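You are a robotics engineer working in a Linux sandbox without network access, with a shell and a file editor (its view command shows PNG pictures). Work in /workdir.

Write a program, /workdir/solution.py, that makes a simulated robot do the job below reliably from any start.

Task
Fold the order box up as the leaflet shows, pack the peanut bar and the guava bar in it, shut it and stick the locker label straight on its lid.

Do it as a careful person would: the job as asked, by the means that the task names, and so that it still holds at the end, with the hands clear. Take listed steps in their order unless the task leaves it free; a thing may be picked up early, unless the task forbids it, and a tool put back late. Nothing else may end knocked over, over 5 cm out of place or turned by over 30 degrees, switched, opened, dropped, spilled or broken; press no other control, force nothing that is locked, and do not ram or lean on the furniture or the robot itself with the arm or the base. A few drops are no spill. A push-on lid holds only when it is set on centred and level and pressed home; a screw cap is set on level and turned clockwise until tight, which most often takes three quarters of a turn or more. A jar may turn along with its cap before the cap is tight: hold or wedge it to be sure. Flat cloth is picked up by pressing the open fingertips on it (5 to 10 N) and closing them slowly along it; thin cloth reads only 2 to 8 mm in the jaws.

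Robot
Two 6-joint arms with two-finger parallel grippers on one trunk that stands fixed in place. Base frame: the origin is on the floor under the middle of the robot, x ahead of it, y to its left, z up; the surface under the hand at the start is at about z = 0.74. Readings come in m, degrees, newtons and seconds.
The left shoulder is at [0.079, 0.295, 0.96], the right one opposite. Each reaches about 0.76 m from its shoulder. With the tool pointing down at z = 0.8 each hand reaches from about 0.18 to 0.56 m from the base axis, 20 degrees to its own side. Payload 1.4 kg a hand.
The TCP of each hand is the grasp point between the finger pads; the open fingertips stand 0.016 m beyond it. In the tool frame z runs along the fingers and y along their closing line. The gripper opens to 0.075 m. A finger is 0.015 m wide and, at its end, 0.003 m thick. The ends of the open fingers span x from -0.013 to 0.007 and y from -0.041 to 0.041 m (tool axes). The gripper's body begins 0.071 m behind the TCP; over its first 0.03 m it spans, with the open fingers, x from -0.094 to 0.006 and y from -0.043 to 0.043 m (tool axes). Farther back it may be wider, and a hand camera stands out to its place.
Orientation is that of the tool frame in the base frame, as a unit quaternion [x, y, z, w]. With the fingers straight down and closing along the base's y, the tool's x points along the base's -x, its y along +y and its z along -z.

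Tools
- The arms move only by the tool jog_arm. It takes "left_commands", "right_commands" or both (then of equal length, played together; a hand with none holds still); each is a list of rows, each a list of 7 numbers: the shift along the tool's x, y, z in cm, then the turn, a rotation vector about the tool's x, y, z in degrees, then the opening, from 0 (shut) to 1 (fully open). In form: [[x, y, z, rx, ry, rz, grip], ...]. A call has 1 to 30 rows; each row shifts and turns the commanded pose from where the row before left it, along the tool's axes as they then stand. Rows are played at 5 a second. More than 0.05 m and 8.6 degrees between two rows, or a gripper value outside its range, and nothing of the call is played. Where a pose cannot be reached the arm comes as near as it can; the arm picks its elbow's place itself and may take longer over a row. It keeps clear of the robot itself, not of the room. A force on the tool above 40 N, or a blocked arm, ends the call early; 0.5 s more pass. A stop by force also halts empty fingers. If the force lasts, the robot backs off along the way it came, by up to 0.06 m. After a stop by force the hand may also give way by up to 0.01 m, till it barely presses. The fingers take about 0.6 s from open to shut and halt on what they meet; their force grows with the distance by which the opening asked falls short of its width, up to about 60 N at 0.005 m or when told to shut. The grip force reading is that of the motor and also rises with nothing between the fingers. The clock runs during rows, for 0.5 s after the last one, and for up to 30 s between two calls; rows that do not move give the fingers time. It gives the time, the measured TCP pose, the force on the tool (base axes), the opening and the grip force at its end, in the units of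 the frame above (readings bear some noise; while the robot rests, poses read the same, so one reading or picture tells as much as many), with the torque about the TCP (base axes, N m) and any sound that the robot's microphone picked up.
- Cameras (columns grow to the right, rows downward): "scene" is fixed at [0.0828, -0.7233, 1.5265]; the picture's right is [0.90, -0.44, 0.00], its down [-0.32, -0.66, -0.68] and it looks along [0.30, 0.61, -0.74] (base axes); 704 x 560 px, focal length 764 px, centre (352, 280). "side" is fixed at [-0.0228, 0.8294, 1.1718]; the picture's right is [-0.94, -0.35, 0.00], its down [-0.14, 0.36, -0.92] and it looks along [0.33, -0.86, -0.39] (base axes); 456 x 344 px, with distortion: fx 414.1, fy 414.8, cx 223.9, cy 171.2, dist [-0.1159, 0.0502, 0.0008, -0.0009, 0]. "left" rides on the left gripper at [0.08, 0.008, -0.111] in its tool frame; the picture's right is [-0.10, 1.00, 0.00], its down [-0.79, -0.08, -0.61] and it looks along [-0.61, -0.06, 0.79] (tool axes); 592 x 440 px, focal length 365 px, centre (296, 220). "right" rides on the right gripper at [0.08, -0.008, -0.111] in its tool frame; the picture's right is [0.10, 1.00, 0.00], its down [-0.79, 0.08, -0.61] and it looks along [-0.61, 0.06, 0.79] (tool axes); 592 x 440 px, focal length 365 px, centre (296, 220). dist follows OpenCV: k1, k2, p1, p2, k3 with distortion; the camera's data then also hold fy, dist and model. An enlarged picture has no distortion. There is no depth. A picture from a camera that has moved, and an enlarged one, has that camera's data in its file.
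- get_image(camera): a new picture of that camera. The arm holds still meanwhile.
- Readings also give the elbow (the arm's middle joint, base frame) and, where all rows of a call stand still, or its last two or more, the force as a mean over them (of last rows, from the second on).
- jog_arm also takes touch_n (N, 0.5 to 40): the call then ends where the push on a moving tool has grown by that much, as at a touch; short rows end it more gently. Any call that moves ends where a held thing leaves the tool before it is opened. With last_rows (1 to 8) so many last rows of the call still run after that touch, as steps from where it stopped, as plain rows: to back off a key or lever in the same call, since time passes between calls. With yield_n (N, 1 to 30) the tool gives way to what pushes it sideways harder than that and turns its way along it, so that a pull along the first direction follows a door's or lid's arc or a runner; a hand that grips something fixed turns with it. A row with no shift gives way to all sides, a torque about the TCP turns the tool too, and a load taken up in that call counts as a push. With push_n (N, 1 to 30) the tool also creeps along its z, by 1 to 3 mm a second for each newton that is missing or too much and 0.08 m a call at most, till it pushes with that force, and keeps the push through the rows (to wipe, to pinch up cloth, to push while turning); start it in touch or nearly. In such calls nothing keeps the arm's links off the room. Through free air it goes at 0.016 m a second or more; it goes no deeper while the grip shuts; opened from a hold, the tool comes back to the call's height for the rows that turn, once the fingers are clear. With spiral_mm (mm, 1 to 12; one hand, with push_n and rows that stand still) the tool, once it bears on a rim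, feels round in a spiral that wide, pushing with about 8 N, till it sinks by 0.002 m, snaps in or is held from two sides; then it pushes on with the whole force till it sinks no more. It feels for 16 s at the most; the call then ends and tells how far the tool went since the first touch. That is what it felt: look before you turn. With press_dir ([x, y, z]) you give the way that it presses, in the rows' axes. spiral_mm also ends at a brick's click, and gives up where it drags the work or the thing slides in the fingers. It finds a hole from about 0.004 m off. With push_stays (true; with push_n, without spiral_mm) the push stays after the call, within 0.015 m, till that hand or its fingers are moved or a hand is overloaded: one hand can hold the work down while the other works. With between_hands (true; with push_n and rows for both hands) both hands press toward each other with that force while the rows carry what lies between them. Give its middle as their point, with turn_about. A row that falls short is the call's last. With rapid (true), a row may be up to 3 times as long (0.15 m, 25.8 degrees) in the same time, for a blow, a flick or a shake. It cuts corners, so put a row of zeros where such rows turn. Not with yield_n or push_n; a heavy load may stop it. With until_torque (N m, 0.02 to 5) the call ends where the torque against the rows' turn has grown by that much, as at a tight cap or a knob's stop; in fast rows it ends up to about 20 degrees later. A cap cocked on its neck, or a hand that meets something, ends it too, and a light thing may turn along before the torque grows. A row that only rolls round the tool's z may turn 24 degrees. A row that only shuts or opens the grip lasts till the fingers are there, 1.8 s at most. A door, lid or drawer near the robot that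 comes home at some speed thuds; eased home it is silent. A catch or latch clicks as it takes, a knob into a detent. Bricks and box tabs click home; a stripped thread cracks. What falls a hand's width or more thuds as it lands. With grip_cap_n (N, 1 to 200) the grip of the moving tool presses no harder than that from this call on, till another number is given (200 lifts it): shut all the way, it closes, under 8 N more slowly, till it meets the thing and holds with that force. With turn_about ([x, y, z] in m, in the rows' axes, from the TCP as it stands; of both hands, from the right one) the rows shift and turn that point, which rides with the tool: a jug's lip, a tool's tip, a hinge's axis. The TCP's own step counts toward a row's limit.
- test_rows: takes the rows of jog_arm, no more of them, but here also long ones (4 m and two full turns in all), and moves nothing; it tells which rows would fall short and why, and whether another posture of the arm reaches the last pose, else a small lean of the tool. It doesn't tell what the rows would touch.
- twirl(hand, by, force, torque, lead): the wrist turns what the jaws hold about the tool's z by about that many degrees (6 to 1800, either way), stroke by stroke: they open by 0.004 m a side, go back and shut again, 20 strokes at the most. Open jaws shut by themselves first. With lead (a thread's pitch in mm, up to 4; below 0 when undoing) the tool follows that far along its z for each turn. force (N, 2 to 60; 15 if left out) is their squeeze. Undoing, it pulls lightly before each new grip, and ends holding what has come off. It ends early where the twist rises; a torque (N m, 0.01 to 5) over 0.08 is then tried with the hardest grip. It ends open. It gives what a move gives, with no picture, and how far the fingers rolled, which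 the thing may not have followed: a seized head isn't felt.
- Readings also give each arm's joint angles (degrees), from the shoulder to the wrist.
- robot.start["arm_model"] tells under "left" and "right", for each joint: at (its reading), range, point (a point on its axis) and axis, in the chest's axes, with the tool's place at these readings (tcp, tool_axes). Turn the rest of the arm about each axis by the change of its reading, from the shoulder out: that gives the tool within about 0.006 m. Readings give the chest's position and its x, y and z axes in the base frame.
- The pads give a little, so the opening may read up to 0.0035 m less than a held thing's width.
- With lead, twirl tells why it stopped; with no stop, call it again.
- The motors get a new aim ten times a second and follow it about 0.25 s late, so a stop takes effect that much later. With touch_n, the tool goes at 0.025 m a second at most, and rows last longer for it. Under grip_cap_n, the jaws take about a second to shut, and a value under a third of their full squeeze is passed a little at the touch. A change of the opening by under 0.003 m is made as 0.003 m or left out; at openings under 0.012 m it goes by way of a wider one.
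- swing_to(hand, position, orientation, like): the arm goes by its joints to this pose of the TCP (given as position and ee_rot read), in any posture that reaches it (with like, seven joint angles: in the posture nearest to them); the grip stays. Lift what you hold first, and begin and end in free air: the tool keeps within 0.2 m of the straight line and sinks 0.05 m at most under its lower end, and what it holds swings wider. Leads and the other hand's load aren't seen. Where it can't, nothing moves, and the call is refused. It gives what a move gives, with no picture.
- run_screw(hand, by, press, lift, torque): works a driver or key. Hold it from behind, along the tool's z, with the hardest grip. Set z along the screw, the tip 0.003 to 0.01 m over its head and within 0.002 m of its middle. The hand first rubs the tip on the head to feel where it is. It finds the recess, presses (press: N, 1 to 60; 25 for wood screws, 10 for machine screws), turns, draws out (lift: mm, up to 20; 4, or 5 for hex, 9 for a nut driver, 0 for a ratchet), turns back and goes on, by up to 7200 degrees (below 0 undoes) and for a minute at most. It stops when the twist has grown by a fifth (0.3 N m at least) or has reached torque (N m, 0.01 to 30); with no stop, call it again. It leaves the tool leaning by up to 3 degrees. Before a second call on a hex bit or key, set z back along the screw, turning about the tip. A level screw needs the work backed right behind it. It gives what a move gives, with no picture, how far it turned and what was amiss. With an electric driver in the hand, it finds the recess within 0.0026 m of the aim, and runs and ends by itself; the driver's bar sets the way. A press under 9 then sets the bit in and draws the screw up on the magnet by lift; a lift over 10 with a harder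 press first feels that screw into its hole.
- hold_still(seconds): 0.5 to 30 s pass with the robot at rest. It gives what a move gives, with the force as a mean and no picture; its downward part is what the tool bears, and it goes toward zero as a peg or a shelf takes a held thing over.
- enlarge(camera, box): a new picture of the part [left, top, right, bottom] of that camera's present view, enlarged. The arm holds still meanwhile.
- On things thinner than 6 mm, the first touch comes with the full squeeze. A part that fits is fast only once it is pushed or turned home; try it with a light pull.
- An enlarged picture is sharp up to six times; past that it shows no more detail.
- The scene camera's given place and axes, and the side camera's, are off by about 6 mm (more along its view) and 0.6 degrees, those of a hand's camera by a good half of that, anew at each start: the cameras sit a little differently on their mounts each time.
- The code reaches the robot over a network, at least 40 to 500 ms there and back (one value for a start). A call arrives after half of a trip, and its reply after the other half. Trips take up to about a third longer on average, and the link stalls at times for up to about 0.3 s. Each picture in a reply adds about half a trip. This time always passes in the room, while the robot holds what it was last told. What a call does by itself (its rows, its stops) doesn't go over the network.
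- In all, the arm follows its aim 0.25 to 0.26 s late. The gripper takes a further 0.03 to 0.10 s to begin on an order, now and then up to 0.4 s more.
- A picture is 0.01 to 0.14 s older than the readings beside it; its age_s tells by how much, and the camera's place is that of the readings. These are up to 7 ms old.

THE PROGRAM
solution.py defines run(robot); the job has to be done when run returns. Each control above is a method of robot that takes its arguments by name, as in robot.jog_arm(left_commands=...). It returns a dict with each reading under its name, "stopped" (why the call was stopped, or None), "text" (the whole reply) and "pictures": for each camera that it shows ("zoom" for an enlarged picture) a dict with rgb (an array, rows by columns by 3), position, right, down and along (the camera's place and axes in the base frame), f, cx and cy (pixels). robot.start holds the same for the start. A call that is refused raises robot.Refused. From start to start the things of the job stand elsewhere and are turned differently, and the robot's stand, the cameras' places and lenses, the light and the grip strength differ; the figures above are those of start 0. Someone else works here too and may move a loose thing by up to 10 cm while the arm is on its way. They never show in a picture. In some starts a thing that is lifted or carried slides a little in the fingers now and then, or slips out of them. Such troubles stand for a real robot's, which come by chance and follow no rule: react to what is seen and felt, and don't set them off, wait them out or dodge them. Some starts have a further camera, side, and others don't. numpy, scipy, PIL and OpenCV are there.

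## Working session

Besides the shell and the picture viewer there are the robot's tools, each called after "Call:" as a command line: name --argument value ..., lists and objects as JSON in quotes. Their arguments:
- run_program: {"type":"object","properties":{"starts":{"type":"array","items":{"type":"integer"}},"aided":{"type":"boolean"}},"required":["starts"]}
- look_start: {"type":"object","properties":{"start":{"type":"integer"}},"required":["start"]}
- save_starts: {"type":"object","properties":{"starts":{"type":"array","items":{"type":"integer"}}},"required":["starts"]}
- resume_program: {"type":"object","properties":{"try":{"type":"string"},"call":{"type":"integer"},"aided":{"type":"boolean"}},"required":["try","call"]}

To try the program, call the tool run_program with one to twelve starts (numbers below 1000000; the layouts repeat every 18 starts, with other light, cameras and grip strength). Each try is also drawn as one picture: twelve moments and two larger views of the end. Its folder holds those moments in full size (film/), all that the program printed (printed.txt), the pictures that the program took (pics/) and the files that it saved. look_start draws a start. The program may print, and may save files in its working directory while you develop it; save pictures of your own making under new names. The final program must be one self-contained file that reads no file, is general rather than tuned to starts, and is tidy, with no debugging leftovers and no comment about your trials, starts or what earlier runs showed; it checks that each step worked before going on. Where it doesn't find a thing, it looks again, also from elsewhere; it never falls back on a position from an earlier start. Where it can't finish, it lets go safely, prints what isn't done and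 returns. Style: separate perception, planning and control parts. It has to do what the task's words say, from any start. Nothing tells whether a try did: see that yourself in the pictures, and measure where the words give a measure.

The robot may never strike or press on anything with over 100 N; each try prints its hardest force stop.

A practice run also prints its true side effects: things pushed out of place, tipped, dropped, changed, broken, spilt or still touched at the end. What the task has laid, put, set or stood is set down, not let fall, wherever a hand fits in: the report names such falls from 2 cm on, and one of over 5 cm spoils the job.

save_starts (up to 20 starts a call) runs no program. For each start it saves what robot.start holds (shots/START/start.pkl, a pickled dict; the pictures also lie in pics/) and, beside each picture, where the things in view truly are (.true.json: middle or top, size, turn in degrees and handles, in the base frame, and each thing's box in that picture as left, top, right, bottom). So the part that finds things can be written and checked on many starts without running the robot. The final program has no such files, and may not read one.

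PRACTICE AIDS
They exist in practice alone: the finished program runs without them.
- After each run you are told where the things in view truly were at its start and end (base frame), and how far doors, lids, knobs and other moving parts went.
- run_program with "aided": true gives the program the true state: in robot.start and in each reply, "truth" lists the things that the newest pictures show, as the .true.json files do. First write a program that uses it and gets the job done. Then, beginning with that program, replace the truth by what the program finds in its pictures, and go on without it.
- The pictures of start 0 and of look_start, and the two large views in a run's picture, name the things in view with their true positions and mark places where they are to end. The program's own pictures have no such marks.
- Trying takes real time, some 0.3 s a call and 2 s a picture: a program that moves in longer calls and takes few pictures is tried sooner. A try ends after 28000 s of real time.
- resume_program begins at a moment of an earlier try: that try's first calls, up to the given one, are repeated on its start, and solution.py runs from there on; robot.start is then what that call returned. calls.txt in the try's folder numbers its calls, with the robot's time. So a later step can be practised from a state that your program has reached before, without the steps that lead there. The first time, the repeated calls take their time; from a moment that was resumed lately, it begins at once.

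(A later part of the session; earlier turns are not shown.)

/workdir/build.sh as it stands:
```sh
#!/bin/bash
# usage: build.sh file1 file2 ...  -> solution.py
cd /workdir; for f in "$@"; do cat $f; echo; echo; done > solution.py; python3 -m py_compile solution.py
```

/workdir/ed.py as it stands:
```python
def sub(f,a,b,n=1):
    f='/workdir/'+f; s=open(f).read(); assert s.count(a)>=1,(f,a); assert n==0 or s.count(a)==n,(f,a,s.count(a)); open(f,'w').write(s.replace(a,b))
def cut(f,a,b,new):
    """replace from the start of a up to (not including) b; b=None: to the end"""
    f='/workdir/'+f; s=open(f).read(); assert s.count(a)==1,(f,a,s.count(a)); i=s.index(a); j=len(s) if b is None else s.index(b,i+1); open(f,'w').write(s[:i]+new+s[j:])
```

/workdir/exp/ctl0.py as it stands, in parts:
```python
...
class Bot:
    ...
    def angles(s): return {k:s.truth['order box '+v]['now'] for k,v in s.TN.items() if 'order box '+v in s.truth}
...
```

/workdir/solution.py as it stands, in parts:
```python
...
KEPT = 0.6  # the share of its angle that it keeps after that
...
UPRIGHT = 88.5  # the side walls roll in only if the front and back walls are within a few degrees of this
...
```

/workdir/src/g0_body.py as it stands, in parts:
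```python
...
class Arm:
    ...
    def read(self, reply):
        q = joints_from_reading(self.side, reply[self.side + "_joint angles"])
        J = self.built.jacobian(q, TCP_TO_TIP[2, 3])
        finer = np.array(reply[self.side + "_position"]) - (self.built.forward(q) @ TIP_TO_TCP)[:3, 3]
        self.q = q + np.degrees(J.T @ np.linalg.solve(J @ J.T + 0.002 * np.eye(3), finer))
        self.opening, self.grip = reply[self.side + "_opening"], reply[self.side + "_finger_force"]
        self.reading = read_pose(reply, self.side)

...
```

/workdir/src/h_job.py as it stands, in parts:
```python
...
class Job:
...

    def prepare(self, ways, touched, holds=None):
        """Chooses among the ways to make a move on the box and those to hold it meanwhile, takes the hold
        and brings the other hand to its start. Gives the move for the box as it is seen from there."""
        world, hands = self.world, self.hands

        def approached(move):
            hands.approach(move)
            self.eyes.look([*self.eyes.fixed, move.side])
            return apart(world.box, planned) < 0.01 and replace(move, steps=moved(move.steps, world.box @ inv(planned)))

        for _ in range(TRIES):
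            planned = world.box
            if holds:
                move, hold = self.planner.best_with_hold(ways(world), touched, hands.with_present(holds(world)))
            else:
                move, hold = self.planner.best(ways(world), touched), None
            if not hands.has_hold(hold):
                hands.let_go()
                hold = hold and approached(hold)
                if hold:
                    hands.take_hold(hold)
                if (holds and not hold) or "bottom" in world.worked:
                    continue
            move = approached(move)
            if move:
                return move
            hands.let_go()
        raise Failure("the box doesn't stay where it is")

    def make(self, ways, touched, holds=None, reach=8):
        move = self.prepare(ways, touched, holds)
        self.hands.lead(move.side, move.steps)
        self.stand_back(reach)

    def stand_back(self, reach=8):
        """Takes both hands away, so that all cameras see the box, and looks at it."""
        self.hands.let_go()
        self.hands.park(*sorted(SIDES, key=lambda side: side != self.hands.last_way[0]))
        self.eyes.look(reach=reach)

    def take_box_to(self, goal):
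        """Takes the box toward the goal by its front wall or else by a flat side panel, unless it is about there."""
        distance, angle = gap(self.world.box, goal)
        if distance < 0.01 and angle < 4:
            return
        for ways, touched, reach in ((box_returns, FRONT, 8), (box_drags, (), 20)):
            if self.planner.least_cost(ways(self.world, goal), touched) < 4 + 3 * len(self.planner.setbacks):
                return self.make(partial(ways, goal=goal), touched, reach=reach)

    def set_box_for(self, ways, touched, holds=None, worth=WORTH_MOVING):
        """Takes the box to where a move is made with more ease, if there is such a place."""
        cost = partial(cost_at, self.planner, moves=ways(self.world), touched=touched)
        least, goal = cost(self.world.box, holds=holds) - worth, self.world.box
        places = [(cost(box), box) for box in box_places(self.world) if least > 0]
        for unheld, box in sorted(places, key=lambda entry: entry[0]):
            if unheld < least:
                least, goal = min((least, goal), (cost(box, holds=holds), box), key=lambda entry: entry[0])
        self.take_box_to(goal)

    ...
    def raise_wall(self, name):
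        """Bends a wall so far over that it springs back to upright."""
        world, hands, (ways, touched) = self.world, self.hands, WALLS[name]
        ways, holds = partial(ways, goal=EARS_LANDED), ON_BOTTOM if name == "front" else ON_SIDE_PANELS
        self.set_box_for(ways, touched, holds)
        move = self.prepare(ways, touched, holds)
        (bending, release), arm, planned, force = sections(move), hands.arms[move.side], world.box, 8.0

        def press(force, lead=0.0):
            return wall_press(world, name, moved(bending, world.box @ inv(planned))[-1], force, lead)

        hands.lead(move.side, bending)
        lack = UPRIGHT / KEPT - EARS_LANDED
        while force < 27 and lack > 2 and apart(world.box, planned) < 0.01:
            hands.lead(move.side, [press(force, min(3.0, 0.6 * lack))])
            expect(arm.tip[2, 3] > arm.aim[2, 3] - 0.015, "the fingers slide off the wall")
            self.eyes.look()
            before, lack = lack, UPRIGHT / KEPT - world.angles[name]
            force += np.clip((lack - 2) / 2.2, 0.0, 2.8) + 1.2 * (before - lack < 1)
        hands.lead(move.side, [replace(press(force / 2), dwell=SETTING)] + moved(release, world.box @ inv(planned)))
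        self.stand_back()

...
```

```bash
cd /workdir && cp src_good3/f3_places.py src/f3_places.py && python3 - <<'EOF'
from ed import *
old=open('src_good3/h_job.py').read()
cut('src/h_job.py','    def take_box_to(self, goal):','    def set_box_for(',old[old.index('    def take_box_to(self, goal):'):old.index('    def set_box_for(')])
sub('src/h_job.py','holds=None, reach=8):\n        move','holds=None):\n        move')
sub('src/h_job.py','move.steps)\n        self.stand_back(reach)','move.steps)\n        self.stand_back()')
EOF
diff -r src src_good3; sed -n '/== 2 /,/== 3/p' runs/131_start204/log.txt | cut -c1-170; grep "^2 " runs/131_start204/trace.txt | cut -c1-75 | head -14; cat cp.py; ls runs/131_start204/pics | sed -n 1,4p
```

```text
diff -r src/f1_moves.py src_good3/f1_moves.py
219c219
<     for side, heading, ahead in product(SIDES, (30, 0, -90), (0, 15, 30, 42)):
---
>     for side, heading, ahead in product(SIDES, range(-150, 180, 30), (0, 15, 30, 42)):
223c223
<             tip = pose(world.box[:3, :3] @ hand(SIGN[side] * heading, lean), apply(frame, [0.245, SIGN[side] * 0.042, 0]))
---
>             tip = pose(world.box[:3, :3] @ hand(heading, lean), apply(frame, [0.245, SIGN[side] * 0.042, 0]))
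diff -r src/h_job.py src_good3/h_job.py
219c219
<         (bending, release), arm, planned, force = sections(move), hands.arms[move.side], world.box, 8.0
---
>         (bending, release), planned, force = sections(move), world.box, 8.0
228d227
<             expect(arm.tip[2, 3] > arm.aim[2, 3] - 0.015, "the fingers slide off the wall")
122 210s == 2 front wall (real 264 cpu 34)
122 210s  # front_wall_folds L (90, (-12, 25), 40) c0.3  margin8 | hold R (25, -50, 1.5, 90) c0.0 
137 233s    look 0.90 front=138 lfe=-7 rfe=-7
147 239s    look 0.89 front=141(!135) lfe=-13 rfe=-13
152 241s    look 0.90 front=144(!138) lfe=-21(!-1) rfe=-21(!-15)
157 243s    look 0.86 front=148(!124) lfe=-30(!-3) rfe=-30(!-10)
162 247s    look 0.87 box 375,91,-3.5 front=149(!121) lfe=-36(!-7) rfe=-36(!-6)
172 277s    look 0.95 front=72 lfe=-17 rfe=-17
176 277s  # front_wall_folds L (60, (-12, 25), -40) c0.1  | hold R (25, -100, 1.5, 90) c0.0 
191 300s    look 0.92 front=145 lfe=-26(!-15) rfe=-26
196 303s    look 0.93 front=149 lfe=-37(!-32) rfe=-37
206 331s    look 0.95 front=89 lfe=-19 rfe=-19
206 331s == 3 back wall (real 419 cpu 47)
2 127 r11 |R 23,-53,-4 e-2,-3,-6 p0,0,-18 f-0,-0,-16 F3,2,22 o60/0
2 132 r22 |L -26,41,36 e0,1,-1 p3,-0,-3 f3,0,-3 F-8,0,6 o0/40 |R 23,-52,-4 
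2 133 r2 |L -24,42,33 e1,2,-2 p4,-0,-7 f4,0,-6 F-8,0,9 o0/40 |R 21,-53,-5 e
2 138 r2 |L -24,42,32 e2,2,-4 p6,-0,-10 f6,1,-8 F-2,-2,3 o0/41 |R 21,-53,-4
2 143 r2 |L -23,42,31 e3,2,-5 p8,-0,-14 f7,2,-11 F-9,-2,10 o0/41 |R 20,-54,
2 148 r2 |L -21,42,29 e4,2,-6 p10,-0,-17 f8,4,-12 F-12,-2,13 o0/41 |R 20,-5
2 153 r1 |L -19,42,27 e4,2,-7 p10,-0,-20 f8,4,-14 F-12,-3,16 o0/41 |R 19,-5
2 158 r5 |L -9,56,29 e24,15,-12 p18,-1,-20 f12,3,-8 F-2,-3,4 o0/41 |R 18,-5
2 163 r5 |L 17,72,41 e56,28,-2 p11,-1,-10 f1,-1,-0 F-1,-0,-4 o0/41 |R 18,-5
2 164 dwell |L 17,71,42 e55,27,-1 p11,-1,-10 f1,-1,-1 F-1,-1,-4 o0/41
2 165 r18 |L -79,44,85 e3,3,-3 p0,0,0 f-1,-0,1 F-1,0,-4 o0/41 |R 22,-54,-4 
2 166 r10 |R 25,-51,45 e1,1,4 p0,0,0 f-0,-0,-1 F0,-1,-4 o60/0
2 181 r11 |R 24,-101,-3 e-1,-1,-6 p0,0,-18 f-0,-0,-16 F6,2,22 o60/0
2 186 r17 |L -19,-38,37 e8,1,-0 p3,-0,-3 f1,0,-2 F-8,1,4 o0/41 |R 23,-101,-
# cp.py RUN_S call call ... -> tmp/m.png (pictures of a clean run, by call number)
import sys,os,cv2,numpy as np
d='/workdir/runs/'+sys.argv[1].replace('_','_start'); calls=[int(l.split()[0]) for l in open(d+'/calls.txt') if 'enlarge' in l]
P=dict(zip(calls,sorted((f for f in os.listdir(d+'/pics') if f.endswith('zoom.png')),key=lambda f:int(f.split('_')[0])))); W=int(os.environ.get('W',400)); n=int(os.environ.get('N',4)); I=[]
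for c in map(int,sys.argv[2:]):
    im=cv2.imread(d+'/pics/'+P[c]); s=min(W/im.shape[1],W*.8/im.shape[0]); im=cv2.resize(im,None,fx=s,fy=s,interpolation=cv2.INTER_AREA); t=np.zeros((int(W*.8),W,3),np.uint8); t[:im.shape[0],:im.shape[1]]=im[:int(W*.8),:W]; cv2.putText(t,str(c),(3,16),0,.55,(0,0,255),2); I.append(t)
I+=[I[0]*0]*(-len(I)%n); cv2.imwrite('/workdir/tmp/m.png',np.vstack([np.hstack(I[i:i+n]) for i in range(0,len(I),n)]))
000_left.json
000_left.png
000_right.json
000_right.png
```

```bash
cd /workdir && W=330 N=4 python3 cp.py 131_204 134 135 136 137 154 155 156 157
```

```text
(no output)
```

View /workdir/tmp/m.png

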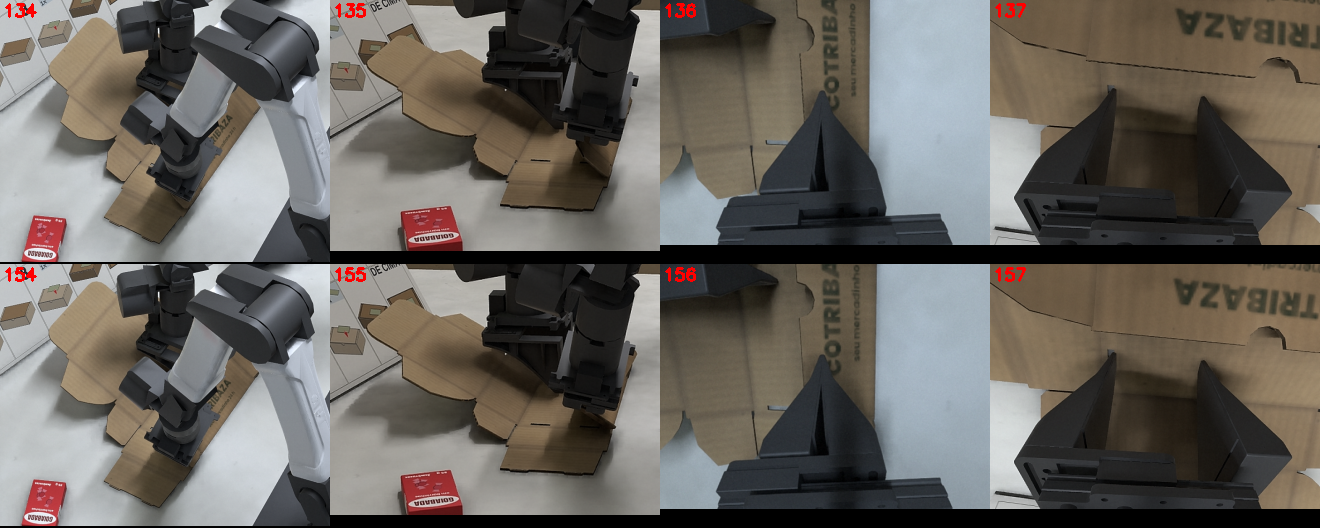

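```bash
cd /workdir && python3 - <<'EOF'
from ed import *
sub('src/h_job.py','''            before, lack = lack, UPRIGHT / KEPT - world.angles[name]
            force += np.clip((lack - 2) / 2.2, 0.0, 2.8) + 1.2 * (before - lack < 1)
''','''            lack = min(UPRIGHT / KEPT - world.angles[name], lack - 1.2)  # the hands may hide that the wall has given
            world.angles[name] = UPRIGHT / KEPT - lack
            force += np.clip((lack - 2) / 2.2, 1.0, 2.8)
''')
EOF
sed -n '/def raise_wall/,/def fold_ear/p' src/h_job.py; ./build.sh src/*.py; md5sum solution.py; rm -rf src_good4; cp -r src src_good4; cp solution.py solution_good4.py; grep -c "truth\|pickle\|open(" solution.py
```

```text
    def raise_wall(self, name):
        """Bends a wall so far over that it springs back to upright."""
        world, hands, (ways, touched) = self.world, self.hands, WALLS[name]
        ways, holds = partial(ways, goal=EARS_LANDED), ON_BOTTOM if name == "front" else ON_SIDE_PANELS
        self.set_box_for(ways, touched, holds)
        move = self.prepare(ways, touched, holds)
        (bending, release), arm, planned, force = sections(move), hands.arms[move.side], world.box, 8.0

        def press(force, lead=0.0):
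            return wall_press(world, name, moved(bending, world.box @ inv(planned))[-1], force, lead)

        hands.lead(move.side, bending)
        lack = UPRIGHT / KEPT - EARS_LANDED
        while force < 27 and lack > 2 and apart(world.box, planned) < 0.01:
            hands.lead(move.side, [press(force, min(3.0, 0.6 * lack))])
            expect(arm.tip[2, 3] > arm.aim[2, 3] - 0.015, "the fingers slide off the wall")
            self.eyes.look()
            lack = min(UPRIGHT / KEPT - world.angles[name], lack - 1.2)  # the hands may hide that the wall has given
            world.angles[name] = UPRIGHT / KEPT - lack
            force += np.clip((lack - 2) / 2.2, 1.0, 2.8)
        hands.lead(move.side, [replace(press(force / 2), dwell=SETTING)] + moved(release, world.box @ inv(planned)))
        self.stand_back()

    def fold_ear(self, name):
598153b37367d71c4db2aab11dabfb9d  solution.py
0
```

Call:
run_program --starts '[216,217,218,219,220,221,222,223,224,225,226,227]'

```text
start 216: the program ran to its end; ended at 1642 s after 853 calls; force stops 0; side effects: none; picture: runs/132_start216/film.png
truly, at the start (base frame, m): order box middle [0.346, 0.008, 0.741], turned -71.0 degrees; peanut bar middle [0.411, 0.255, 0.748], turned 12.0 degrees; order box inside top [0.35, 0.01, 0.743], turned -71.0 degrees; guava bar middle [0.297, 0.344, 0.748], turned -157.0 degrees; locker label middle [0.268, -0.398, 0.815], turned -74.0 degrees; order box left wall top middle [0.296, 0.155, 0.741], turned to 0.0 degrees (shut 90.0, open 0.0); order box left inner wall middle [0.286, 0.185, 0.741], turned to 0.0 degrees (shut 90.0, open 0.0); order box left outer wall middle [0.306, 0.124, 0.741], turned to -0.0 degrees (shut 90.0, open 0.0); order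 box front wall middle [0.265, -0.019, 0.741], turned to 0.0 degrees (shut 90.0, open 0.0); order box left front ear middle [0.229, 0.09, 0.741], turned to -0.0 degrees (shut 90.0, open 0.0); order box right front ear middle [0.303, -0.127, 0.741], turned to -0.0 degrees (shut 90.0, open 0.0); order box left back ear middle [0.389, 0.144, 0.741], turned to 0.0 degrees (shut 90.0, open 0.0); order box right outer wall middle [0.386, -0.107, 0.741], turned to -0.0 degrees (shut 90.0, open 0.0); order box right wall top middle [0.396, -0.138, 0.741], turned to 0.0 degrees (shut 90.0, open 0.0); order box left lid wing middle [0.474, 0.161, 0.741], turned to 0.0 degrees (shut 90.0, open 0.0); order box back wall middle [0.427, 0.036, 0.741], turned to -0.0 degrees (shut 90.0, open 0.0)
truly, at the end (base frame, m): order box middle [0.386, 0.033, 0.741], turned -76.0 degrees; peanut bar middle [0.39, 0.0, 0.751], turned 104.0 degrees; order box inside top [0.39, 0.034, 0.743], turned -76.0 degrees; guava bar middle [0.379, 0.066, 0.751], turned -75.0 degrees; locker label middle [0.451, -0.286, 0.74], turned -66.0 degrees; label feeder middle [0.326, -0.382, 0.777], turned -74.0 degrees; order box left wall top middle [0.364, 0.12, 0.8], turned to 89.9 degrees (shut 90.0, open 0.0); order box left outer wall middle [0.363, 0.123, 0.771], turned to 89.5 degrees (shut 90.0, open 0.0); order box left back ear middle [0.394, 0.128, 0.769], turned to 89.5 degrees (shut 90.0, open 0.0); order box left inner wall middle [0.365, 0.116, 0.771], turned to 89.4 degrees (shut 90.0, open 0.0); order box left front ear middle [0.333, 0.112, 0.769], turned to 89.5 degrees (shut 90.0, open 0.0); order box left lid wing middle [0.367, 0.11, 0.776], turned to 96.6 degrees (shut 90.0, open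 0.0); order box right wall top middle [0.409, -0.055, 0.8], turned to 88.2 degrees (shut 90.0, open 0.0); order box right front ear middle [0.378, -0.063, 0.769], turned to 89.5 degrees (shut 90.0, open 0.0); order box right outer wall middle [0.41, -0.058, 0.771], turned to 89.5 degrees (shut 90.0, open 0.0); order box right inner wall middle [0.408, -0.051, 0.771], turned to 91.1 degrees (shut 90.0, open 0.0)
truly, parts that move: order box left wall top turns from 90 (shut) to 0 (open) degrees: 0 at the start, -0.2 to 95 on the way, 89.9 at the end; order box left inner wall turns from 90 (shut) to 0 (open) degrees: 0 at the start, 0 to 100.7 on the way, 89.4 at the end; order box left outer wall turns from 90 (shut) to 0 (open) degrees: -0 at the start, -0 to 90.6 on the way, 89.5 at the end; order box front wall turns from 90 (shut) to 0 (open) degrees: 0 at the start, 0 to 149.6 on the way, 89.3 at the end; order box left front ear turns from 90 (shut) to 0 (open) degrees: -0 at the start, -39.8 to 158.3 on the way, 89.5 at the end; order box right front ear turns from 90 (shut) to 0 (open) degrees: -0 at the start, -39.8 to 155.9 on the way, 89.5 at the end; order box left back ear turns from 90 (shut) to 0 (open) degrees: 0 at the start, -27.8 to 161.9 on the way, 89.5 at the end; order box right outer wall turns from 90 (shut) to 0 (open) degrees: -0 at the start, -0 to 90.5 on the way, 89.5 at the end
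Stopped at 'laying the label': the label isn't seen in the fingers. Not done: laying the label, pressing the label on.

start 217: the program ran to its end; ended at 1616 s after 878 calls; force stops 0; side effects: none; picture: runs/132_start217/film.png
truly, at the start (base frame, m): order box middle [0.265, 0.152, 0.741], turned -100.0 degrees; peanut bar middle [0.433, 0.394, 0.748], turned -55.0 degrees; order box inside top [0.269, 0.151, 0.743], turned -100.0 degrees; guava bar middle [0.232, 0.493, 0.748], turned -31.0 degrees; locker label middle [0.44, -0.245, 0.815], turned -91.0 degrees; order box right outer wall middle [0.243, 0.032, 0.741], turned to -0.0 degrees (shut 90.0, open 0.0); order box right wall top middle [0.237, 0.0, 0.741], turned to 0.0 degrees (shut 90.0, open 0.0); order box right back ear middle [0.327, 0.024, 0.741], turned to 0.0 degrees (shut 90.0, open 0.0); order box right front ear middle [0.162, 0.054, 0.741], turned to -0.0 degrees (shut 90.0, open 0.0); order box right inner wall middle [0.232, -0.032, 0.741], turned to 0.0 degrees (shut 90.0, open 0.0); order box back wall middle [0.35, 0.137, 0.741], turned to -0.0 degrees (shut 90.0, open 0.0); order box front wall middle [0.181, 0.167, 0.741], turned to 0.0 degrees (shut 90.0, open 0.0); order box left inner wall middle [0.299, 0.336, 0.741], turned to 0.0 degrees (shut 90.0, open 0.0); order box right lid wing middle [0.414, 0.02, 0.741], turned to 0.0 degrees (shut 90.0, open 0.0); order box left wall top middle [0.293, 0.304, 0.741], turned to 0.0 degrees (shut 90.0, open 0.0); order box lid middle [0.432, 0.122, 0.741], turned to -0.0 degrees (shut 90.0, open 0.0)
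truly, at the end (base frame, m): order box middle [0.378, 0.1, 0.741], turned -92.0 degrees; peanut bar middle [0.379, 0.068, 0.751], turned -92.0 degrees; order box inside top [0.382, 0.1, 0.743], turned -92.0 degrees; guava bar middle [0.381, 0.133, 0.751], turned -92.0 degrees; locker label middle [0.379, 0.098, 0.799], turned -93.0 degrees; order box left wall top middle [0.381, 0.19, 0.8], turned to 86.8 degrees (shut 90.0, open 0.0); order box left outer wall middle [0.381, 0.193, 0.771], turned to 89.5 degrees (shut 90.0, open 0.0); order box left front ear middle [0.349, 0.191, 0.769], turned to 89.5 degrees (shut 90.0, open 0.0); order box left inner wall middle [0.381, 0.186, 0.771], turned to 92.4 degrees (shut 90.0, open 0.0); order box left lid wing middle [0.381, 0.179, 0.776], turned to 96.7 degrees (shut 90.0, open 0.0); order box left back ear middle [0.412, 0.189, 0.769], turned to 89.5 degrees (shut 90.0, open 0.0); label feeder middle [0.5, -0.246, 0.777], turned -91.0 degrees; order box lid middle [0.379, 0.1, 0.797], turned to 91.2 degrees (shut 90.0, open 0.0); order box front wall middle [0.322, 0.101, 0.77], turned to 89.2 degrees (shut 90.0, open 0.0); order box tuck flap middle [0.325, 0.101, 0.769], turned to 88.3 degrees (shut 90.0, open 0.0); order box back wall middle [0.434, 0.098, 0.771], turned to 91.2 degrees (shut 90.0, open 0.0)
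truly, parts that move: order box right outer wall turns from 90 (shut) to 0 (open) degrees: -0 at the start, -0 to 90.4 on the way, 89.5 at the end; order box right wall top turns from 90 (shut) to 0 (open) degrees: 0 at the start, -0.1 to 96.5 on the way, 88.6 at the end; order box right back ear turns from 90 (shut) to 0 (open) degrees: 0 at the start, -30 to 160.6 on the way, 89.5 at the end; order box right front ear turns from 90 (shut) to 0 (open) degrees: -0 at the start, -28.8 to 150.1 on the way, 89.5 at the end; order box right inner wall turns from 90 (shut) to 0 (open) degrees: 0 at the start, 0 to 109.6 on the way, 90.7 at the end; order box back wall turns from 90 (shut) to 0 (open) degrees: -0 at the start, -0 to 148.6 on the way, 91.2 at the end; order box front wall turns from 90 (shut) to 0 (open) degrees: 0 at the start, 0 to 147.1 on the way, 89.2 at the end; order box left inner wall turns from 90 (shut) to 0 (open) degrees: 0 at the start, 0 to 109.6 on the way, 92.4 at the end

start 218: the program ran to its end; ended at 1522 s after 849 calls; force stops 1, the hardest at 40 N; side effects: none; picture: runs/132_start218/film.png
truly, at the start (base frame, m): order box middle [0.505, -0.015, 0.741], turned 50.0 degrees; peanut bar middle [0.351, 0.287, 0.748], turned -108.0 degrees; order box inside top [0.502, -0.013, 0.743], turned 50.0 degrees; guava bar middle [0.509, 0.317, 0.748], turned 155.0 degrees; locker label middle [0.495, -0.291, 0.815], turned -90.0 degrees; order box tuck flap middle [0.314, 0.146, 0.741], turned to -0.0 degrees (shut 90.0, open 0.0); order box left back ear middle [0.367, -0.049, 0.741], turned to 0.0 degrees (shut 90.0, open 0.0); order box right lid wing middle [0.441, 0.174, 0.741], turned to 0.0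 degrees (shut 90.0, open 0.0); order box left inner wall middle [0.385, -0.158, 0.741], turned to 0.0 degrees (shut 90.0, open 0.0); order box left wall top middle [0.405, -0.134, 0.741], turned to 0.0 degrees (shut 90.0, open 0.0); order box lid middle [0.376, 0.094, 0.741], turned to -0.0 degrees (shut 90.0, open 0.0); order box left lid wing middle [0.308, 0.016, 0.741], turned to 0.0 degrees (shut 90.0, open 0.0); order box left outer wall middle [0.426, -0.109, 0.741], turned to -0.0 degrees (shut 90.0, open 0.0); order box back wall middle [0.44, 0.04, 0.741], turned to -0.0 degrees (shut 90.0, open 0.0); order box right back ear middle [0.515, 0.127, 0.741], turned to 0.0 degrees (shut 90.0, open 0.0); order box left front ear middle [0.495, -0.157, 0.741], turned to -0.0 degrees (shut 90.0, open 0.0)
truly, at the end (base frame, m): order box middle [0.379, 0.057, 0.741], turned -89.0 degrees; peanut bar middle [0.384, 0.025, 0.751], turned -89.0 degrees; order box inside top [0.383, 0.057, 0.743], turned -89.0 degrees; guava bar middle [0.38, 0.089, 0.751], turned 91.0 degrees; locker label middle [0.379, 0.054, 0.799], turned -89.0 degrees; label feeder middle [0.555, -0.291, 0.777], turned -90.0 degrees; order box left wall top middle [0.377, 0.148, 0.8], turned to 88.4 degrees (shut 90.0, open 0.0); order box left front ear middle [0.345, 0.147, 0.77], turned to 89.5 degrees (shut 90.0, open 0.0); order box left outer wall middle [0.377, 0.151, 0.771], turned to 89.5 degrees (shut 90.0, open 0.0); order box left inner wall middle [0.377, 0.144, 0.771], turned to 90.9 degrees (shut 90.0, open 0.0); order box left lid wing middle [0.378, 0.137, 0.776], turned to 96.1 degrees (shut 90.0, open 0.0); order box left back ear middle [0.408, 0.148, 0.769], turned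 to 89.5 degrees (shut 90.0, open 0.0); order box right wall top middle [0.381, -0.033, 0.8], turned to 90.4 degrees (shut 90.0, open 0.0); order box right outer wall middle [0.381, -0.036, 0.771], turned to 89.5 degrees (shut 90.0, open 0.0); order box right back ear middle [0.412, -0.032, 0.769], turned to 89.5 degrees (shut 90.0, open 0.0); order box right inner wall middle [0.381, -0.029, 0.771], turned to 88.9 degrees (shut 90.0, open 0.0)
truly, parts that move: order box tuck flap turns from 90 (shut) to 0 (open) degrees: -0 at the start, -0 to 132.3 on the way, 88.4 at the end; order box left back ear turns from 90 (shut) to 0 (open) degrees: 0 at the start, -27 to 148.2 on the way, 89.5 at the end; order box right lid wing turns from 90 (shut) to 0 (open) degrees: 0 at the start, 0 to 160.3 on the way, 95.7 at the end; order box left inner wall turns from 90 (shut) to 0 (open) degrees: 0 at the start, 0 to 110.4 on the way, 90.9 at the end; order box left wall top turns from 90 (shut) to 0 (open) degrees: 0 at the start, -0.2 to 95.5 on the way, 88.4 at the end; order box lid turns from 90 (shut) to 0 (open) degrees: -0 at the start, -4.1 to 91.2 on the way, 91.2 at the end; order box left lid wing turns from 90 (shut) to 0 (open) degrees: 0 at the start, 0 to 161 on the way, 96.1 at the end; order box left outer wall turns from 90 (shut) to 0 (open) degrees: -0 at the start, -0 to 90.4 on the way, 89.5 at the end

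start 219: the program ran to its end; ended at 1716 s after 853 calls; force stops 1, the hardest at 40 N; side effects: none; picture: runs/132_start219/film.png
truly, at the start (base frame, m): order box middle [0.367, 0.088, 0.741], turned -108.0 degrees; peanut bar middle [0.354, 0.493, 0.748], turned 53.0 degrees; order box inside top [0.371, 0.087, 0.743], turned -108.0 degrees; guava bar middle [0.563, 0.324, 0.748], turned -10.0 degrees; locker label middle [0.464, -0.288, 0.815], turned -52.0 degrees; order box right front ear middle [0.252, 0.004, 0.741], turned to -0.0 degrees (shut 90.0, open 0.0); order box right outer wall middle [0.33, -0.029, 0.741], turned to -0.0 degrees (shut 90.0, open 0.0); order box right wall top middle [0.32, -0.06, 0.741], turned to 0.0 degrees (shut 90.0, open 0.0); order box right inner wall middle [0.31, -0.09, 0.741], turned to 0.0 degrees (shut 90.0, open 0.0); order box front wall middle [0.286, 0.114, 0.741], turned to 0.0 degrees (shut 90.0, open 0.0); order box right back ear middle [0.412, -0.047, 0.741], turned to 0.0 degrees (shut 90.0, open 0.0); order box left front ear middle [0.322, 0.223, 0.741], turned to -0.0 degrees (shut 90.0, open 0.0); order box back wall middle [0.449, 0.062, 0.741], turned to -0.0 degrees (shut 90.0, open 0.0); order box left wall top middle [0.415, 0.235, 0.741], turned to 0.0 degrees (shut 90.0, open 0.0); order box left inner wall middle [0.424, 0.265, 0.741], turned to 0.0 degrees (shut 90.0, open 0.0); order box left outer wall middle [0.405, 0.204, 0.741], turned to -0.0 degrees (shut 90.0, open 0.0)
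truly, at the end (base frame, m): order box middle [0.41, 0.087, 0.741], turned -63.0 degrees; peanut bar middle [0.43, 0.06, 0.751], turned 117.0 degrees; order box inside top [0.414, 0.089, 0.743], turned -63.0 degrees; guava bar middle [0.395, 0.117, 0.751], turned -63.0 degrees; locker label middle [0.414, 0.087, 0.799], turned -63.0 degrees; label feeder middle [0.511, -0.251, 0.777], turned -52.0 degrees; order box left wall top middle [0.37, 0.167, 0.8], turned to 87.5 degrees (shut 90.0, open 0.0); order box left back ear middle [0.398, 0.181, 0.769], turned to 89.5 degrees (shut 90.0, open 0.0); order box left outer wall middle [0.368, 0.17, 0.771], turned to 89.5 degrees (shut 90.0, open 0.0); order box left inner wall middle [0.372, 0.164, 0.771], turned to 91.8 degrees (shut 90.0, open 0.0); order box left lid wing middle [0.376, 0.157, 0.776], turned to 99.2 degrees (shut 90.0, open 0.0); order box left front ear middle [0.341, 0.153, 0.769], turned to 89.5 degrees (shut 90.0, open 0.0); order box lid middle [0.411, 0.087, 0.797], turned to 91.4 degrees (shut 90.0, open 0.0); order box back wall middle [0.46, 0.112, 0.771], turned to 91.0 degrees (shut 90.0, open 0.0); order box right front ear middle [0.423, -0.008, 0.769], turned to 89.5 degrees (shut 90.0, open 0.0); order box right wall top middle [0.451, 0.006, 0.8], turned to 89.1 degrees (shut 90.0, open 0.0)
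truly, parts that move: order box right front ear turns from 90 (shut) to 0 (open) degrees: -0 at the start, -40.6 to 154 on the way, 89.5 at the end; order box right outer wall turns from 90 (shut) to 0 (open) degrees: -0 at the start, -0 to 90.4 on the way, 89.5 at the end; order box right wall top turns from 90 (shut) to 0 (open) degrees: 0 at the start, -0.2 to 91.3 on the way, 89.1 at the end; order box right inner wall turns from 90 (shut) to 0 (open) degrees: 0 at the start, 0 to 108.9 on the way, 90.2 at the end; order box front wall turns from 90 (shut) to 0 (open) degrees: 0 at the start, 0 to 149.8 on the way, 89.4 at the end; order box right back ear turns from 90 (shut) to 0 (open) degrees: 0 at the start, -33.7 to 154.5 on the way, 89.5 at the end; order box left front ear turns from 90 (shut) to 0 (open) degrees: -0 at the start, -37.8 to 153.7 on the way, 89.5 at the end; order box back wall turns from 90 (shut) to 0 (open) degrees: -0 at the start, -0 to 149.4 on the way, 91 at the end

start 220: the program ran to its end; ended at 1422 s after 839 calls; force stops 0; side effects: none; picture: runs/132_start220/film.png
truly, at the start (base frame, m): order box middle [0.365, 0.065, 0.741], turned -96.0 degrees; peanut bar middle [0.58, 0.353, 0.748], turned 123.0 degrees; order box inside top [0.369, 0.064, 0.743], turned -96.0 degrees; guava bar middle [0.319, 0.309, 0.748], turned 105.0 degrees; locker label middle [0.524, -0.265, 0.815], turned -123.0 degrees; order box left front ear middle [0.294, 0.188, 0.741], turned to -0.0 degrees (shut 90.0, open 0.0); order box left inner wall middle [0.386, 0.25, 0.741], turned to 0.0 degrees (shut 90.0, open 0.0); order box left wall top middle [0.382, 0.219, 0.741], turned to 0.0 degrees (shut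 90.0, open 0.0); order box left outer wall middle [0.379, 0.186, 0.741], turned to -0.0 degrees (shut 90.0, open 0.0); label feeder middle [0.575, -0.298, 0.777], turned -123.0 degrees; order box left back ear middle [0.461, 0.17, 0.741], turned to 0.0 degrees (shut 90.0, open 0.0); order box front wall middle [0.281, 0.074, 0.741], turned to 0.0 degrees (shut 90.0, open 0.0); order box back wall middle [0.45, 0.055, 0.741], turned to -0.0 degrees (shut 90.0, open 0.0); order box left lid wing middle [0.546, 0.149, 0.741], turned to 0.0 degrees (shut 90.0, open 0.0); order box right inner wall middle [0.345, -0.121, 0.741], turned to 0.0 degrees (shut 90.0, open 0.0); order box right front ear middle [0.269, -0.04, 0.741], turned to -0.0 degrees (shut 90.0, open 0.0)
truly, at the end (base frame, m): order box middle [0.377, 0.026, 0.741], turned -90.0 degrees; peanut bar middle [0.378, -0.004, 0.751], turned 91.0 degrees; order box inside top [0.381, 0.026, 0.743], turned -90.0 degrees; guava bar middle [0.379, 0.059, 0.751], turned 90.0 degrees; locker label middle [0.376, 0.026, 0.799], turned -90.0 degrees; order box left wall top middle [0.377, 0.116, 0.8], turned to 87.8 degrees (shut 90.0, open 0.0); order box left front ear middle [0.345, 0.116, 0.77], turned to 89.5 degrees (shut 90.0, open 0.0); order box left outer wall middle [0.377, 0.119, 0.771], turned to 89.5 degrees (shut 90.0, open 0.0); order box left inner wall middle [0.377, 0.112, 0.771], turned to 91.5 degrees (shut 90.0, open 0.0); order box left lid wing middle [0.377, 0.106, 0.776], turned to 94.1 degrees (shut 90.0, open 0.0); order box left back ear middle [0.408, 0.116, 0.769], turned to 89.5 degrees (shut 90.0, open 0.0); order box right wall top middle [0.377, -0.065, 0.799], turned to 90.6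 degrees (shut 90.0, open 0.0); order box right front ear middle [0.345, -0.065, 0.77], turned to 89.5 degrees (shut 90.0, open 0.0); order box right outer wall middle [0.377, -0.068, 0.771], turned to 89.5 degrees (shut 90.0, open 0.0); order box right inner wall middle [0.377, -0.061, 0.771], turned to 88.7 degrees (shut 90.0, open 0.0); order box right lid wing middle [0.377, -0.054, 0.776], turned to 95.9 degrees (shut 90.0, open 0.0)
truly, parts that move: order box left front ear turns from 90 (shut) to 0 (open) degrees: -0 at the start, -30.6 to 154 on the way, 89.5 at the end; order box left inner wall turns from 90 (shut) to 0 (open) degrees: 0 at the start, 0 to 109.9 on the way, 91.5 at the end; order box left wall top turns from 90 (shut) to 0 (open) degrees: 0 at the start, -0.2 to 97 on the way, 87.8 at the end; order box left outer wall turns from 90 (shut) to 0 (open) degrees: -0 at the start, -0 to 90.4 on the way, 89.5 at the end; order box left back ear turns from 90 (shut) to 0 (open) degrees: 0 at the start, -27.8 to 149.5 on the way, 89.5 at the end; order box front wall turns from 90 (shut) to 0 (open) degrees: 0 at the start, 0 to 147.4 on the way, 89.2 at the end; order box back wall turns from 90 (shut) to 0 (open) degrees: -0 at the start, -0 to 147.7 on the way, 91.2 at the end; order box left lid wing turns from 90 (shut) to 0 (open) degrees: 0 at the start, 0 to 158.4 on the way, 94.1 at the end

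start 221: the program ran to its end; ended at 1586 s after 841 calls; force stops 0; side effects: none; picture: runs/132_start221/film.png
truly, at the start (base frame, m): order box middle [0.343, 0.112, 0.741], turned -90.0 degrees; peanut bar middle [0.304, 0.381, 0.748], turned -28.0 degrees; order box inside top [0.347, 0.112, 0.743], turned -90.0 degrees; guava bar middle [0.4, 0.425, 0.748], turned -176.0 degrees; locker label middle [0.49, -0.283, 0.815], turned -78.0 degrees; order box left inner wall middle [0.341, 0.299, 0.741], turned to 0.0 degrees (shut 90.0, open 0.0); order box left wall top middle [0.341, 0.267, 0.741], turned to 0.0 degrees (shut 90.0, open 0.0); order box right front ear middle [0.259, -0.003, 0.741], turned to -0.0 degrees (shut 90.0, open 0.0); order box left outer wall middle [0.342, 0.235, 0.741], turned to -0.0 degrees (shut 90.0, open 0.0); order box right outer wall middle [0.344, -0.01, 0.741], turned to -0.0 degrees (shut 90.0, open 0.0); order box right wall top middle [0.344, -0.043, 0.741], turned to 0.0 degrees (shut 90.0, open 0.0); order box left front ear middle [0.257, 0.226, 0.741], turned to -0.0 degrees (shut 90.0, open 0.0); order box right inner wall middle [0.344, -0.074, 0.741], turned to 0.0 degrees (shut 90.0, open 0.0); order box left back ear middle [0.426, 0.228, 0.741], turned to 0.0 degrees (shut 90.0, open 0.0); order box front wall middle [0.257, 0.112, 0.741], turned to 0.0 degrees (shut 90.0, open 0.0); order box right back ear middle [0.428, -0.002, 0.741], turned to 0.0 degrees (shut 90.0, open 0.0)
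truly, at the end (base frame, m): order box middle [0.373, 0.069, 0.741], turned -89.0 degrees; peanut bar middle [0.373, 0.037, 0.751], turned -89.0 degrees; order box inside top [0.377, 0.069, 0.743], turned -89.0 degrees; guava bar middle [0.371, 0.101, 0.751], turned 90.0 degrees; locker label middle [0.369, 0.067, 0.799], turned -92.0 degrees; order box left wall top middle [0.371, 0.159, 0.8], turned to 87.4 degrees (shut 90.0, open 0.0); order box left front ear middle [0.339, 0.158, 0.769], turned to 89.5 degrees (shut 90.0, open 0.0); order box left outer wall middle [0.371, 0.162, 0.771], turned to 89.5 degrees (shut 90.0, open 0.0); order box left inner wall middle [0.371, 0.155, 0.771], turned to 91.8 degrees (shut 90.0, open 0.0); label feeder middle [0.549, -0.271, 0.777], turned -78.0 degrees; order box left lid wing middle [0.372, 0.148, 0.776], turned to 96.6 degrees (shut 90.0, open 0.0); order box left back ear middle [0.402, 0.159, 0.769], turned to 89.5 degrees (shut 90.0, open 0.0); order box lid middle [0.373, 0.069, 0.797], turned to 91.2 degrees (shut 90.0, open 0.0); order box front wall middle [0.316, 0.067, 0.77], turned to 89.3 degrees (shut 90.0, open 0.0); order box tuck flap middle [0.319, 0.068, 0.769], turned to 88.3 degrees (shut 90.0, open 0.0); order box right wall top middle [0.375, -0.022, 0.799], turned to 91.2 degrees (shut 90.0, open 0.0)
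truly, parts that move: order box left inner wall turns from 90 (shut) to 0 (open) degrees: 0 at the start, 0 to 110.1 on the way, 91.8 at the end; order box left wall top turns from 90 (shut) to 0 (open) degrees: 0 at the start, -0.3 to 99.1 on the way, 87.4 at the end; order box right front ear turns from 90 (shut) to 0 (open) degrees: -0 at the start, -34.9 to 155 on the way, 89.5 at the end; order box left outer wall turns from 90 (shut) to 0 (open) degrees: -0 at the start, -0 to 90.4 on the way, 89.5 at the end; order box right outer wall turns from 90 (shut) to 0 (open) degrees: -0 at the start, -0 to 90.4 on the way, 89.5 at the end; order box right wall top turns from 90 (shut) to 0 (open) degrees: 0 at the start, -0.3 to 97.3 on the way, 91.2 at the end; order box left front ear turns from 90 (shut) to 0 (open) degrees: -0 at the start, -34.9 to 154 on the way, 89.5 at the end; order box right inner wall turns from 90 (shut) to 0 (open) degrees: 0 at the start, 0 to 99.3 on the way, 88.1 at the end

start 222: the program ran to its end; ended at 1343 s after 805 calls; force stops 1, the hardest at 40 N; side effects: none; picture: runs/132_start222/film.png
truly, at the start (base frame, m): order box middle [0.383, 0.064, 0.741], turned -81.0 degrees; peanut bar middle [0.291, 0.34, 0.748], turned -121.0 degrees; order box inside top [0.386, 0.065, 0.743], turned -81.0 degrees; guava bar middle [0.489, 0.389, 0.748], turned 20.0 degrees; locker label middle [0.399, -0.27, 0.815], turned -128.0 degrees; order box left inner wall middle [0.355, 0.249, 0.741], turned to 0.0 degrees (shut 90.0, open 0.0); label feeder middle [0.446, -0.307, 0.777], turned -128.0 degrees; order box left wall top middle [0.359, 0.217, 0.741], turned to 0.0 degrees (shut 90.0, open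 0.0); order box left outer wall middle [0.364, 0.185, 0.741], turned to -0.0 degrees (shut 90.0, open 0.0); order box left back ear middle [0.449, 0.19, 0.741], turned to 0.0 degrees (shut 90.0, open 0.0); order box left front ear middle [0.282, 0.165, 0.741], turned to -0.0 degrees (shut 90.0, open 0.0); order box left lid wing middle [0.535, 0.192, 0.741], turned to 0.0 degrees (shut 90.0, open 0.0); order box back wall middle [0.467, 0.077, 0.741], turned to -0.0 degrees (shut 90.0, open 0.0); order box front wall middle [0.298, 0.051, 0.741], turned to 0.0 degrees (shut 90.0, open 0.0); order box lid middle [0.55, 0.089, 0.741], turned to -0.0 degrees (shut 90.0, open 0.0); order box right inner wall middle [0.411, -0.121, 0.741], turned to 0.0 degrees (shut 90.0, open 0.0)
truly, at the end (base frame, m): order box middle [0.399, 0.089, 0.741], turned -88.0 degrees; peanut bar middle [0.405, 0.059, 0.751], turned -88.0 degrees; order box inside top [0.403, 0.09, 0.743], turned -88.0 degrees; guava bar middle [0.399, 0.121, 0.751], turned 92.0 degrees; locker label middle [0.397, 0.088, 0.799], turned -86.0 degrees; label feeder middle [0.446, -0.307, 0.777], turned -128.0 degrees; order box left wall top middle [0.395, 0.18, 0.8], turned to 88.9 degrees (shut 90.0, open 0.0); order box left front ear middle [0.363, 0.178, 0.769], turned to 89.5 degrees (shut 90.0, open 0.0); order box left outer wall middle [0.395, 0.183, 0.771], turned to 89.5 degrees (shut 90.0, open 0.0); order box left inner wall middle [0.396, 0.176, 0.771], turned to 90.4 degrees (shut 90.0, open 0.0); order box left lid wing middle [0.396, 0.169, 0.776], turned to 95.1 degrees (shut 90.0, open 0.0); order box left back ear middle [0.426, 0.181, 0.769], turned to 89.5 degrees (shut 90.0, open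 0.0); order box lid middle [0.399, 0.089, 0.797], turned to 91.3 degrees (shut 90.0, open 0.0); order box right wall top middle [0.402, -0.001, 0.8], turned to 89.4 degrees (shut 90.0, open 0.0); order box front wall middle [0.342, 0.087, 0.77], turned to 89.4 degrees (shut 90.0, open 0.0); order box tuck flap middle [0.345, 0.087, 0.769], turned to 88.2 degrees (shut 90.0, open 0.0)
truly, parts that move: order box left inner wall turns from 90 (shut) to 0 (open) degrees: 0 at the start, 0 to 108.2 on the way, 90.4 at the end; order box left wall top turns from 90 (shut) to 0 (open) degrees: 0 at the start, -0.3 to 97.9 on the way, 88.9 at the end; order box left outer wall turns from 90 (shut) to 0 (open) degrees: -0 at the start, -0 to 90.4 on the way, 89.5 at the end; order box left back ear turns from 90 (shut) to 0 (open) degrees: 0 at the start, -27.8 to 153.5 on the way, 89.5 at the end; order box left front ear turns from 90 (shut) to 0 (open) degrees: -0 at the start, -36.6 to 157.3 on the way, 89.5 at the end; order box left lid wing turns from 90 (shut) to 0 (open) degrees: 0 at the start, 0 to 159.4 on the way, 95.1 at the end; order box back wall turns from 90 (shut) to 0 (open) degrees: -0 at the start, -0 to 147.9 on the way, 91.1 at the end; order box front wall turns from 90 (shut) to 0 (open) degrees: 0 at the start, 0 to 149.4 on the way, 89.4 at the end

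start 223: the program ran to its end; ended at 1321 s after 824 calls; force stops 0; side effects: none; picture: runs/132_start223/film.png
truly, at the start (base frame, m): order box middle [0.375, -0.113, 0.741], turned -105.0 degrees; peanut bar middle [0.368, 0.25, 0.748], turned 167.0 degrees; order box inside top [0.379, -0.114, 0.743], turned -105.0 degrees; guava bar middle [0.535, 0.125, 0.748], turned -66.0 degrees; locker label middle [0.565, -0.361, 0.815], turned -119.0 degrees; order box right outer wall middle [0.344, -0.231, 0.741], turned to -0.0 degrees (shut 90.0, open 0.0); order box right wall top middle [0.335, -0.263, 0.741], turned to 0.0 degrees (shut 90.0, open 0.0); order box right inner wall middle [0.327, -0.294, 0.741], turned to 0.0 degrees (shut 90.0, open 0.0); order box right back ear middle [0.427, -0.246, 0.741], turned to 0.0 degrees (shut 90.0, open 0.0); order box left front ear middle [0.323, 0.019, 0.741], turned to -0.0 degrees (shut 90.0, open 0.0); order box right front ear middle [0.264, -0.203, 0.741], turned to -0.0 degrees (shut 90.0, open 0.0); order box front wall middle [0.292, -0.091, 0.741], turned to 0.0 degrees (shut 90.0, open 0.0); order box left outer wall middle [0.406, 0.005, 0.741], turned to -0.0 degrees (shut 90.0, open 0.0); order box left wall top middle [0.414, 0.037, 0.741], turned to 0.0 degrees (shut 90.0, open 0.0); order box back wall middle [0.458, -0.135, 0.741], turned to -0.0 degrees (shut 90.0, open 0.0); order box right lid wing middle [0.513, -0.256, 0.741], turned to 0.0 degrees (shut 90.0, open 0.0)
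truly, at the end (base frame, m): order box middle [0.387, 0.028, 0.741], turned -90.0 degrees; peanut bar middle [0.387, -0.003, 0.751], turned 90.0 degrees; order box inside top [0.391, 0.028, 0.743], turned -90.0 degrees; guava bar middle [0.385, 0.061, 0.751], turned -90.0 degrees; locker label middle [0.388, 0.028, 0.799], turned -89.0 degrees; order box right wall top middle [0.387, -0.062, 0.799], turned to 90.6 degrees (shut 90.0, open 0.0); order box right outer wall middle [0.388, -0.065, 0.771], turned to 89.5 degrees (shut 90.0, open 0.0); order box right front ear middle [0.356, -0.062, 0.77], turned to 89.5 degrees (shut 90.0, open 0.0); order box right inner wall middle [0.387, -0.058, 0.771], turned to 88.7 degrees (shut 90.0, open 0.0); order box right lid wing middle [0.388, -0.052, 0.776], turned to 94.7 degrees (shut 90.0, open 0.0); order box right back ear middle [0.419, -0.062, 0.769], turned to 89.5 degrees (shut 90.0, open 0.0); order box left wall top middle [0.387, 0.119, 0.8], turned to 89.2 degrees (shut 90.0, open 0.0); order box left front ear middle [0.355, 0.118, 0.77], turned to 89.5 degrees (shut 90.0, open 0.0); order box left outer wall middle [0.387, 0.122, 0.771], turned to 89.5 degrees (shut 90.0, open 0.0); order box left inner wall middle [0.387, 0.115, 0.771], turned to 90.1 degrees (shut 90.0, open 0.0); order box left lid wing middle [0.387, 0.109, 0.776], turned to 93.6 degrees (shut 90.0, open 0.0)
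truly, parts that move: order box right outer wall turns from 90 (shut) to 0 (open) degrees: -0 at the start, -0 to 90.5 on the way, 89.5 at the end; order box right wall top turns from 90 (shut) to 0 (open) degrees: 0 at the start, -0.2 to 94.6 on the way, 90.6 at the end; order box right inner wall turns from 90 (shut) to 0 (open) degrees: 0 at the start, 0 to 100 on the way, 88.7 at the end; order box right back ear turns from 90 (shut) to 0 (open) degrees: 0 at the start, -27.8 to 155.5 on the way, 89.5 at the end; order box left front ear turns from 90 (shut) to 0 (open) degrees: -0 at the start, -27.9 to 154.4 on the way, 89.5 at the end; order box right front ear turns from 90 (shut) to 0 (open) degrees: -0 at the start, -27.9 to 155.6 on the way, 89.5 at the end; order box front wall turns from 90 (shut) to 0 (open) degrees: 0 at the start, 0 to 146.6 on the way, 89.2 at the end; order box left outer wall turns from 90 (shut) to 0 (open) degrees: -0 at the start, -0 to 90.5 on the way, 89.5 at the end

start 224: the program ran to its end; ended at 1433 s after 895 calls; force stops 0; side effects: none; picture: runs/132_start224/film.png
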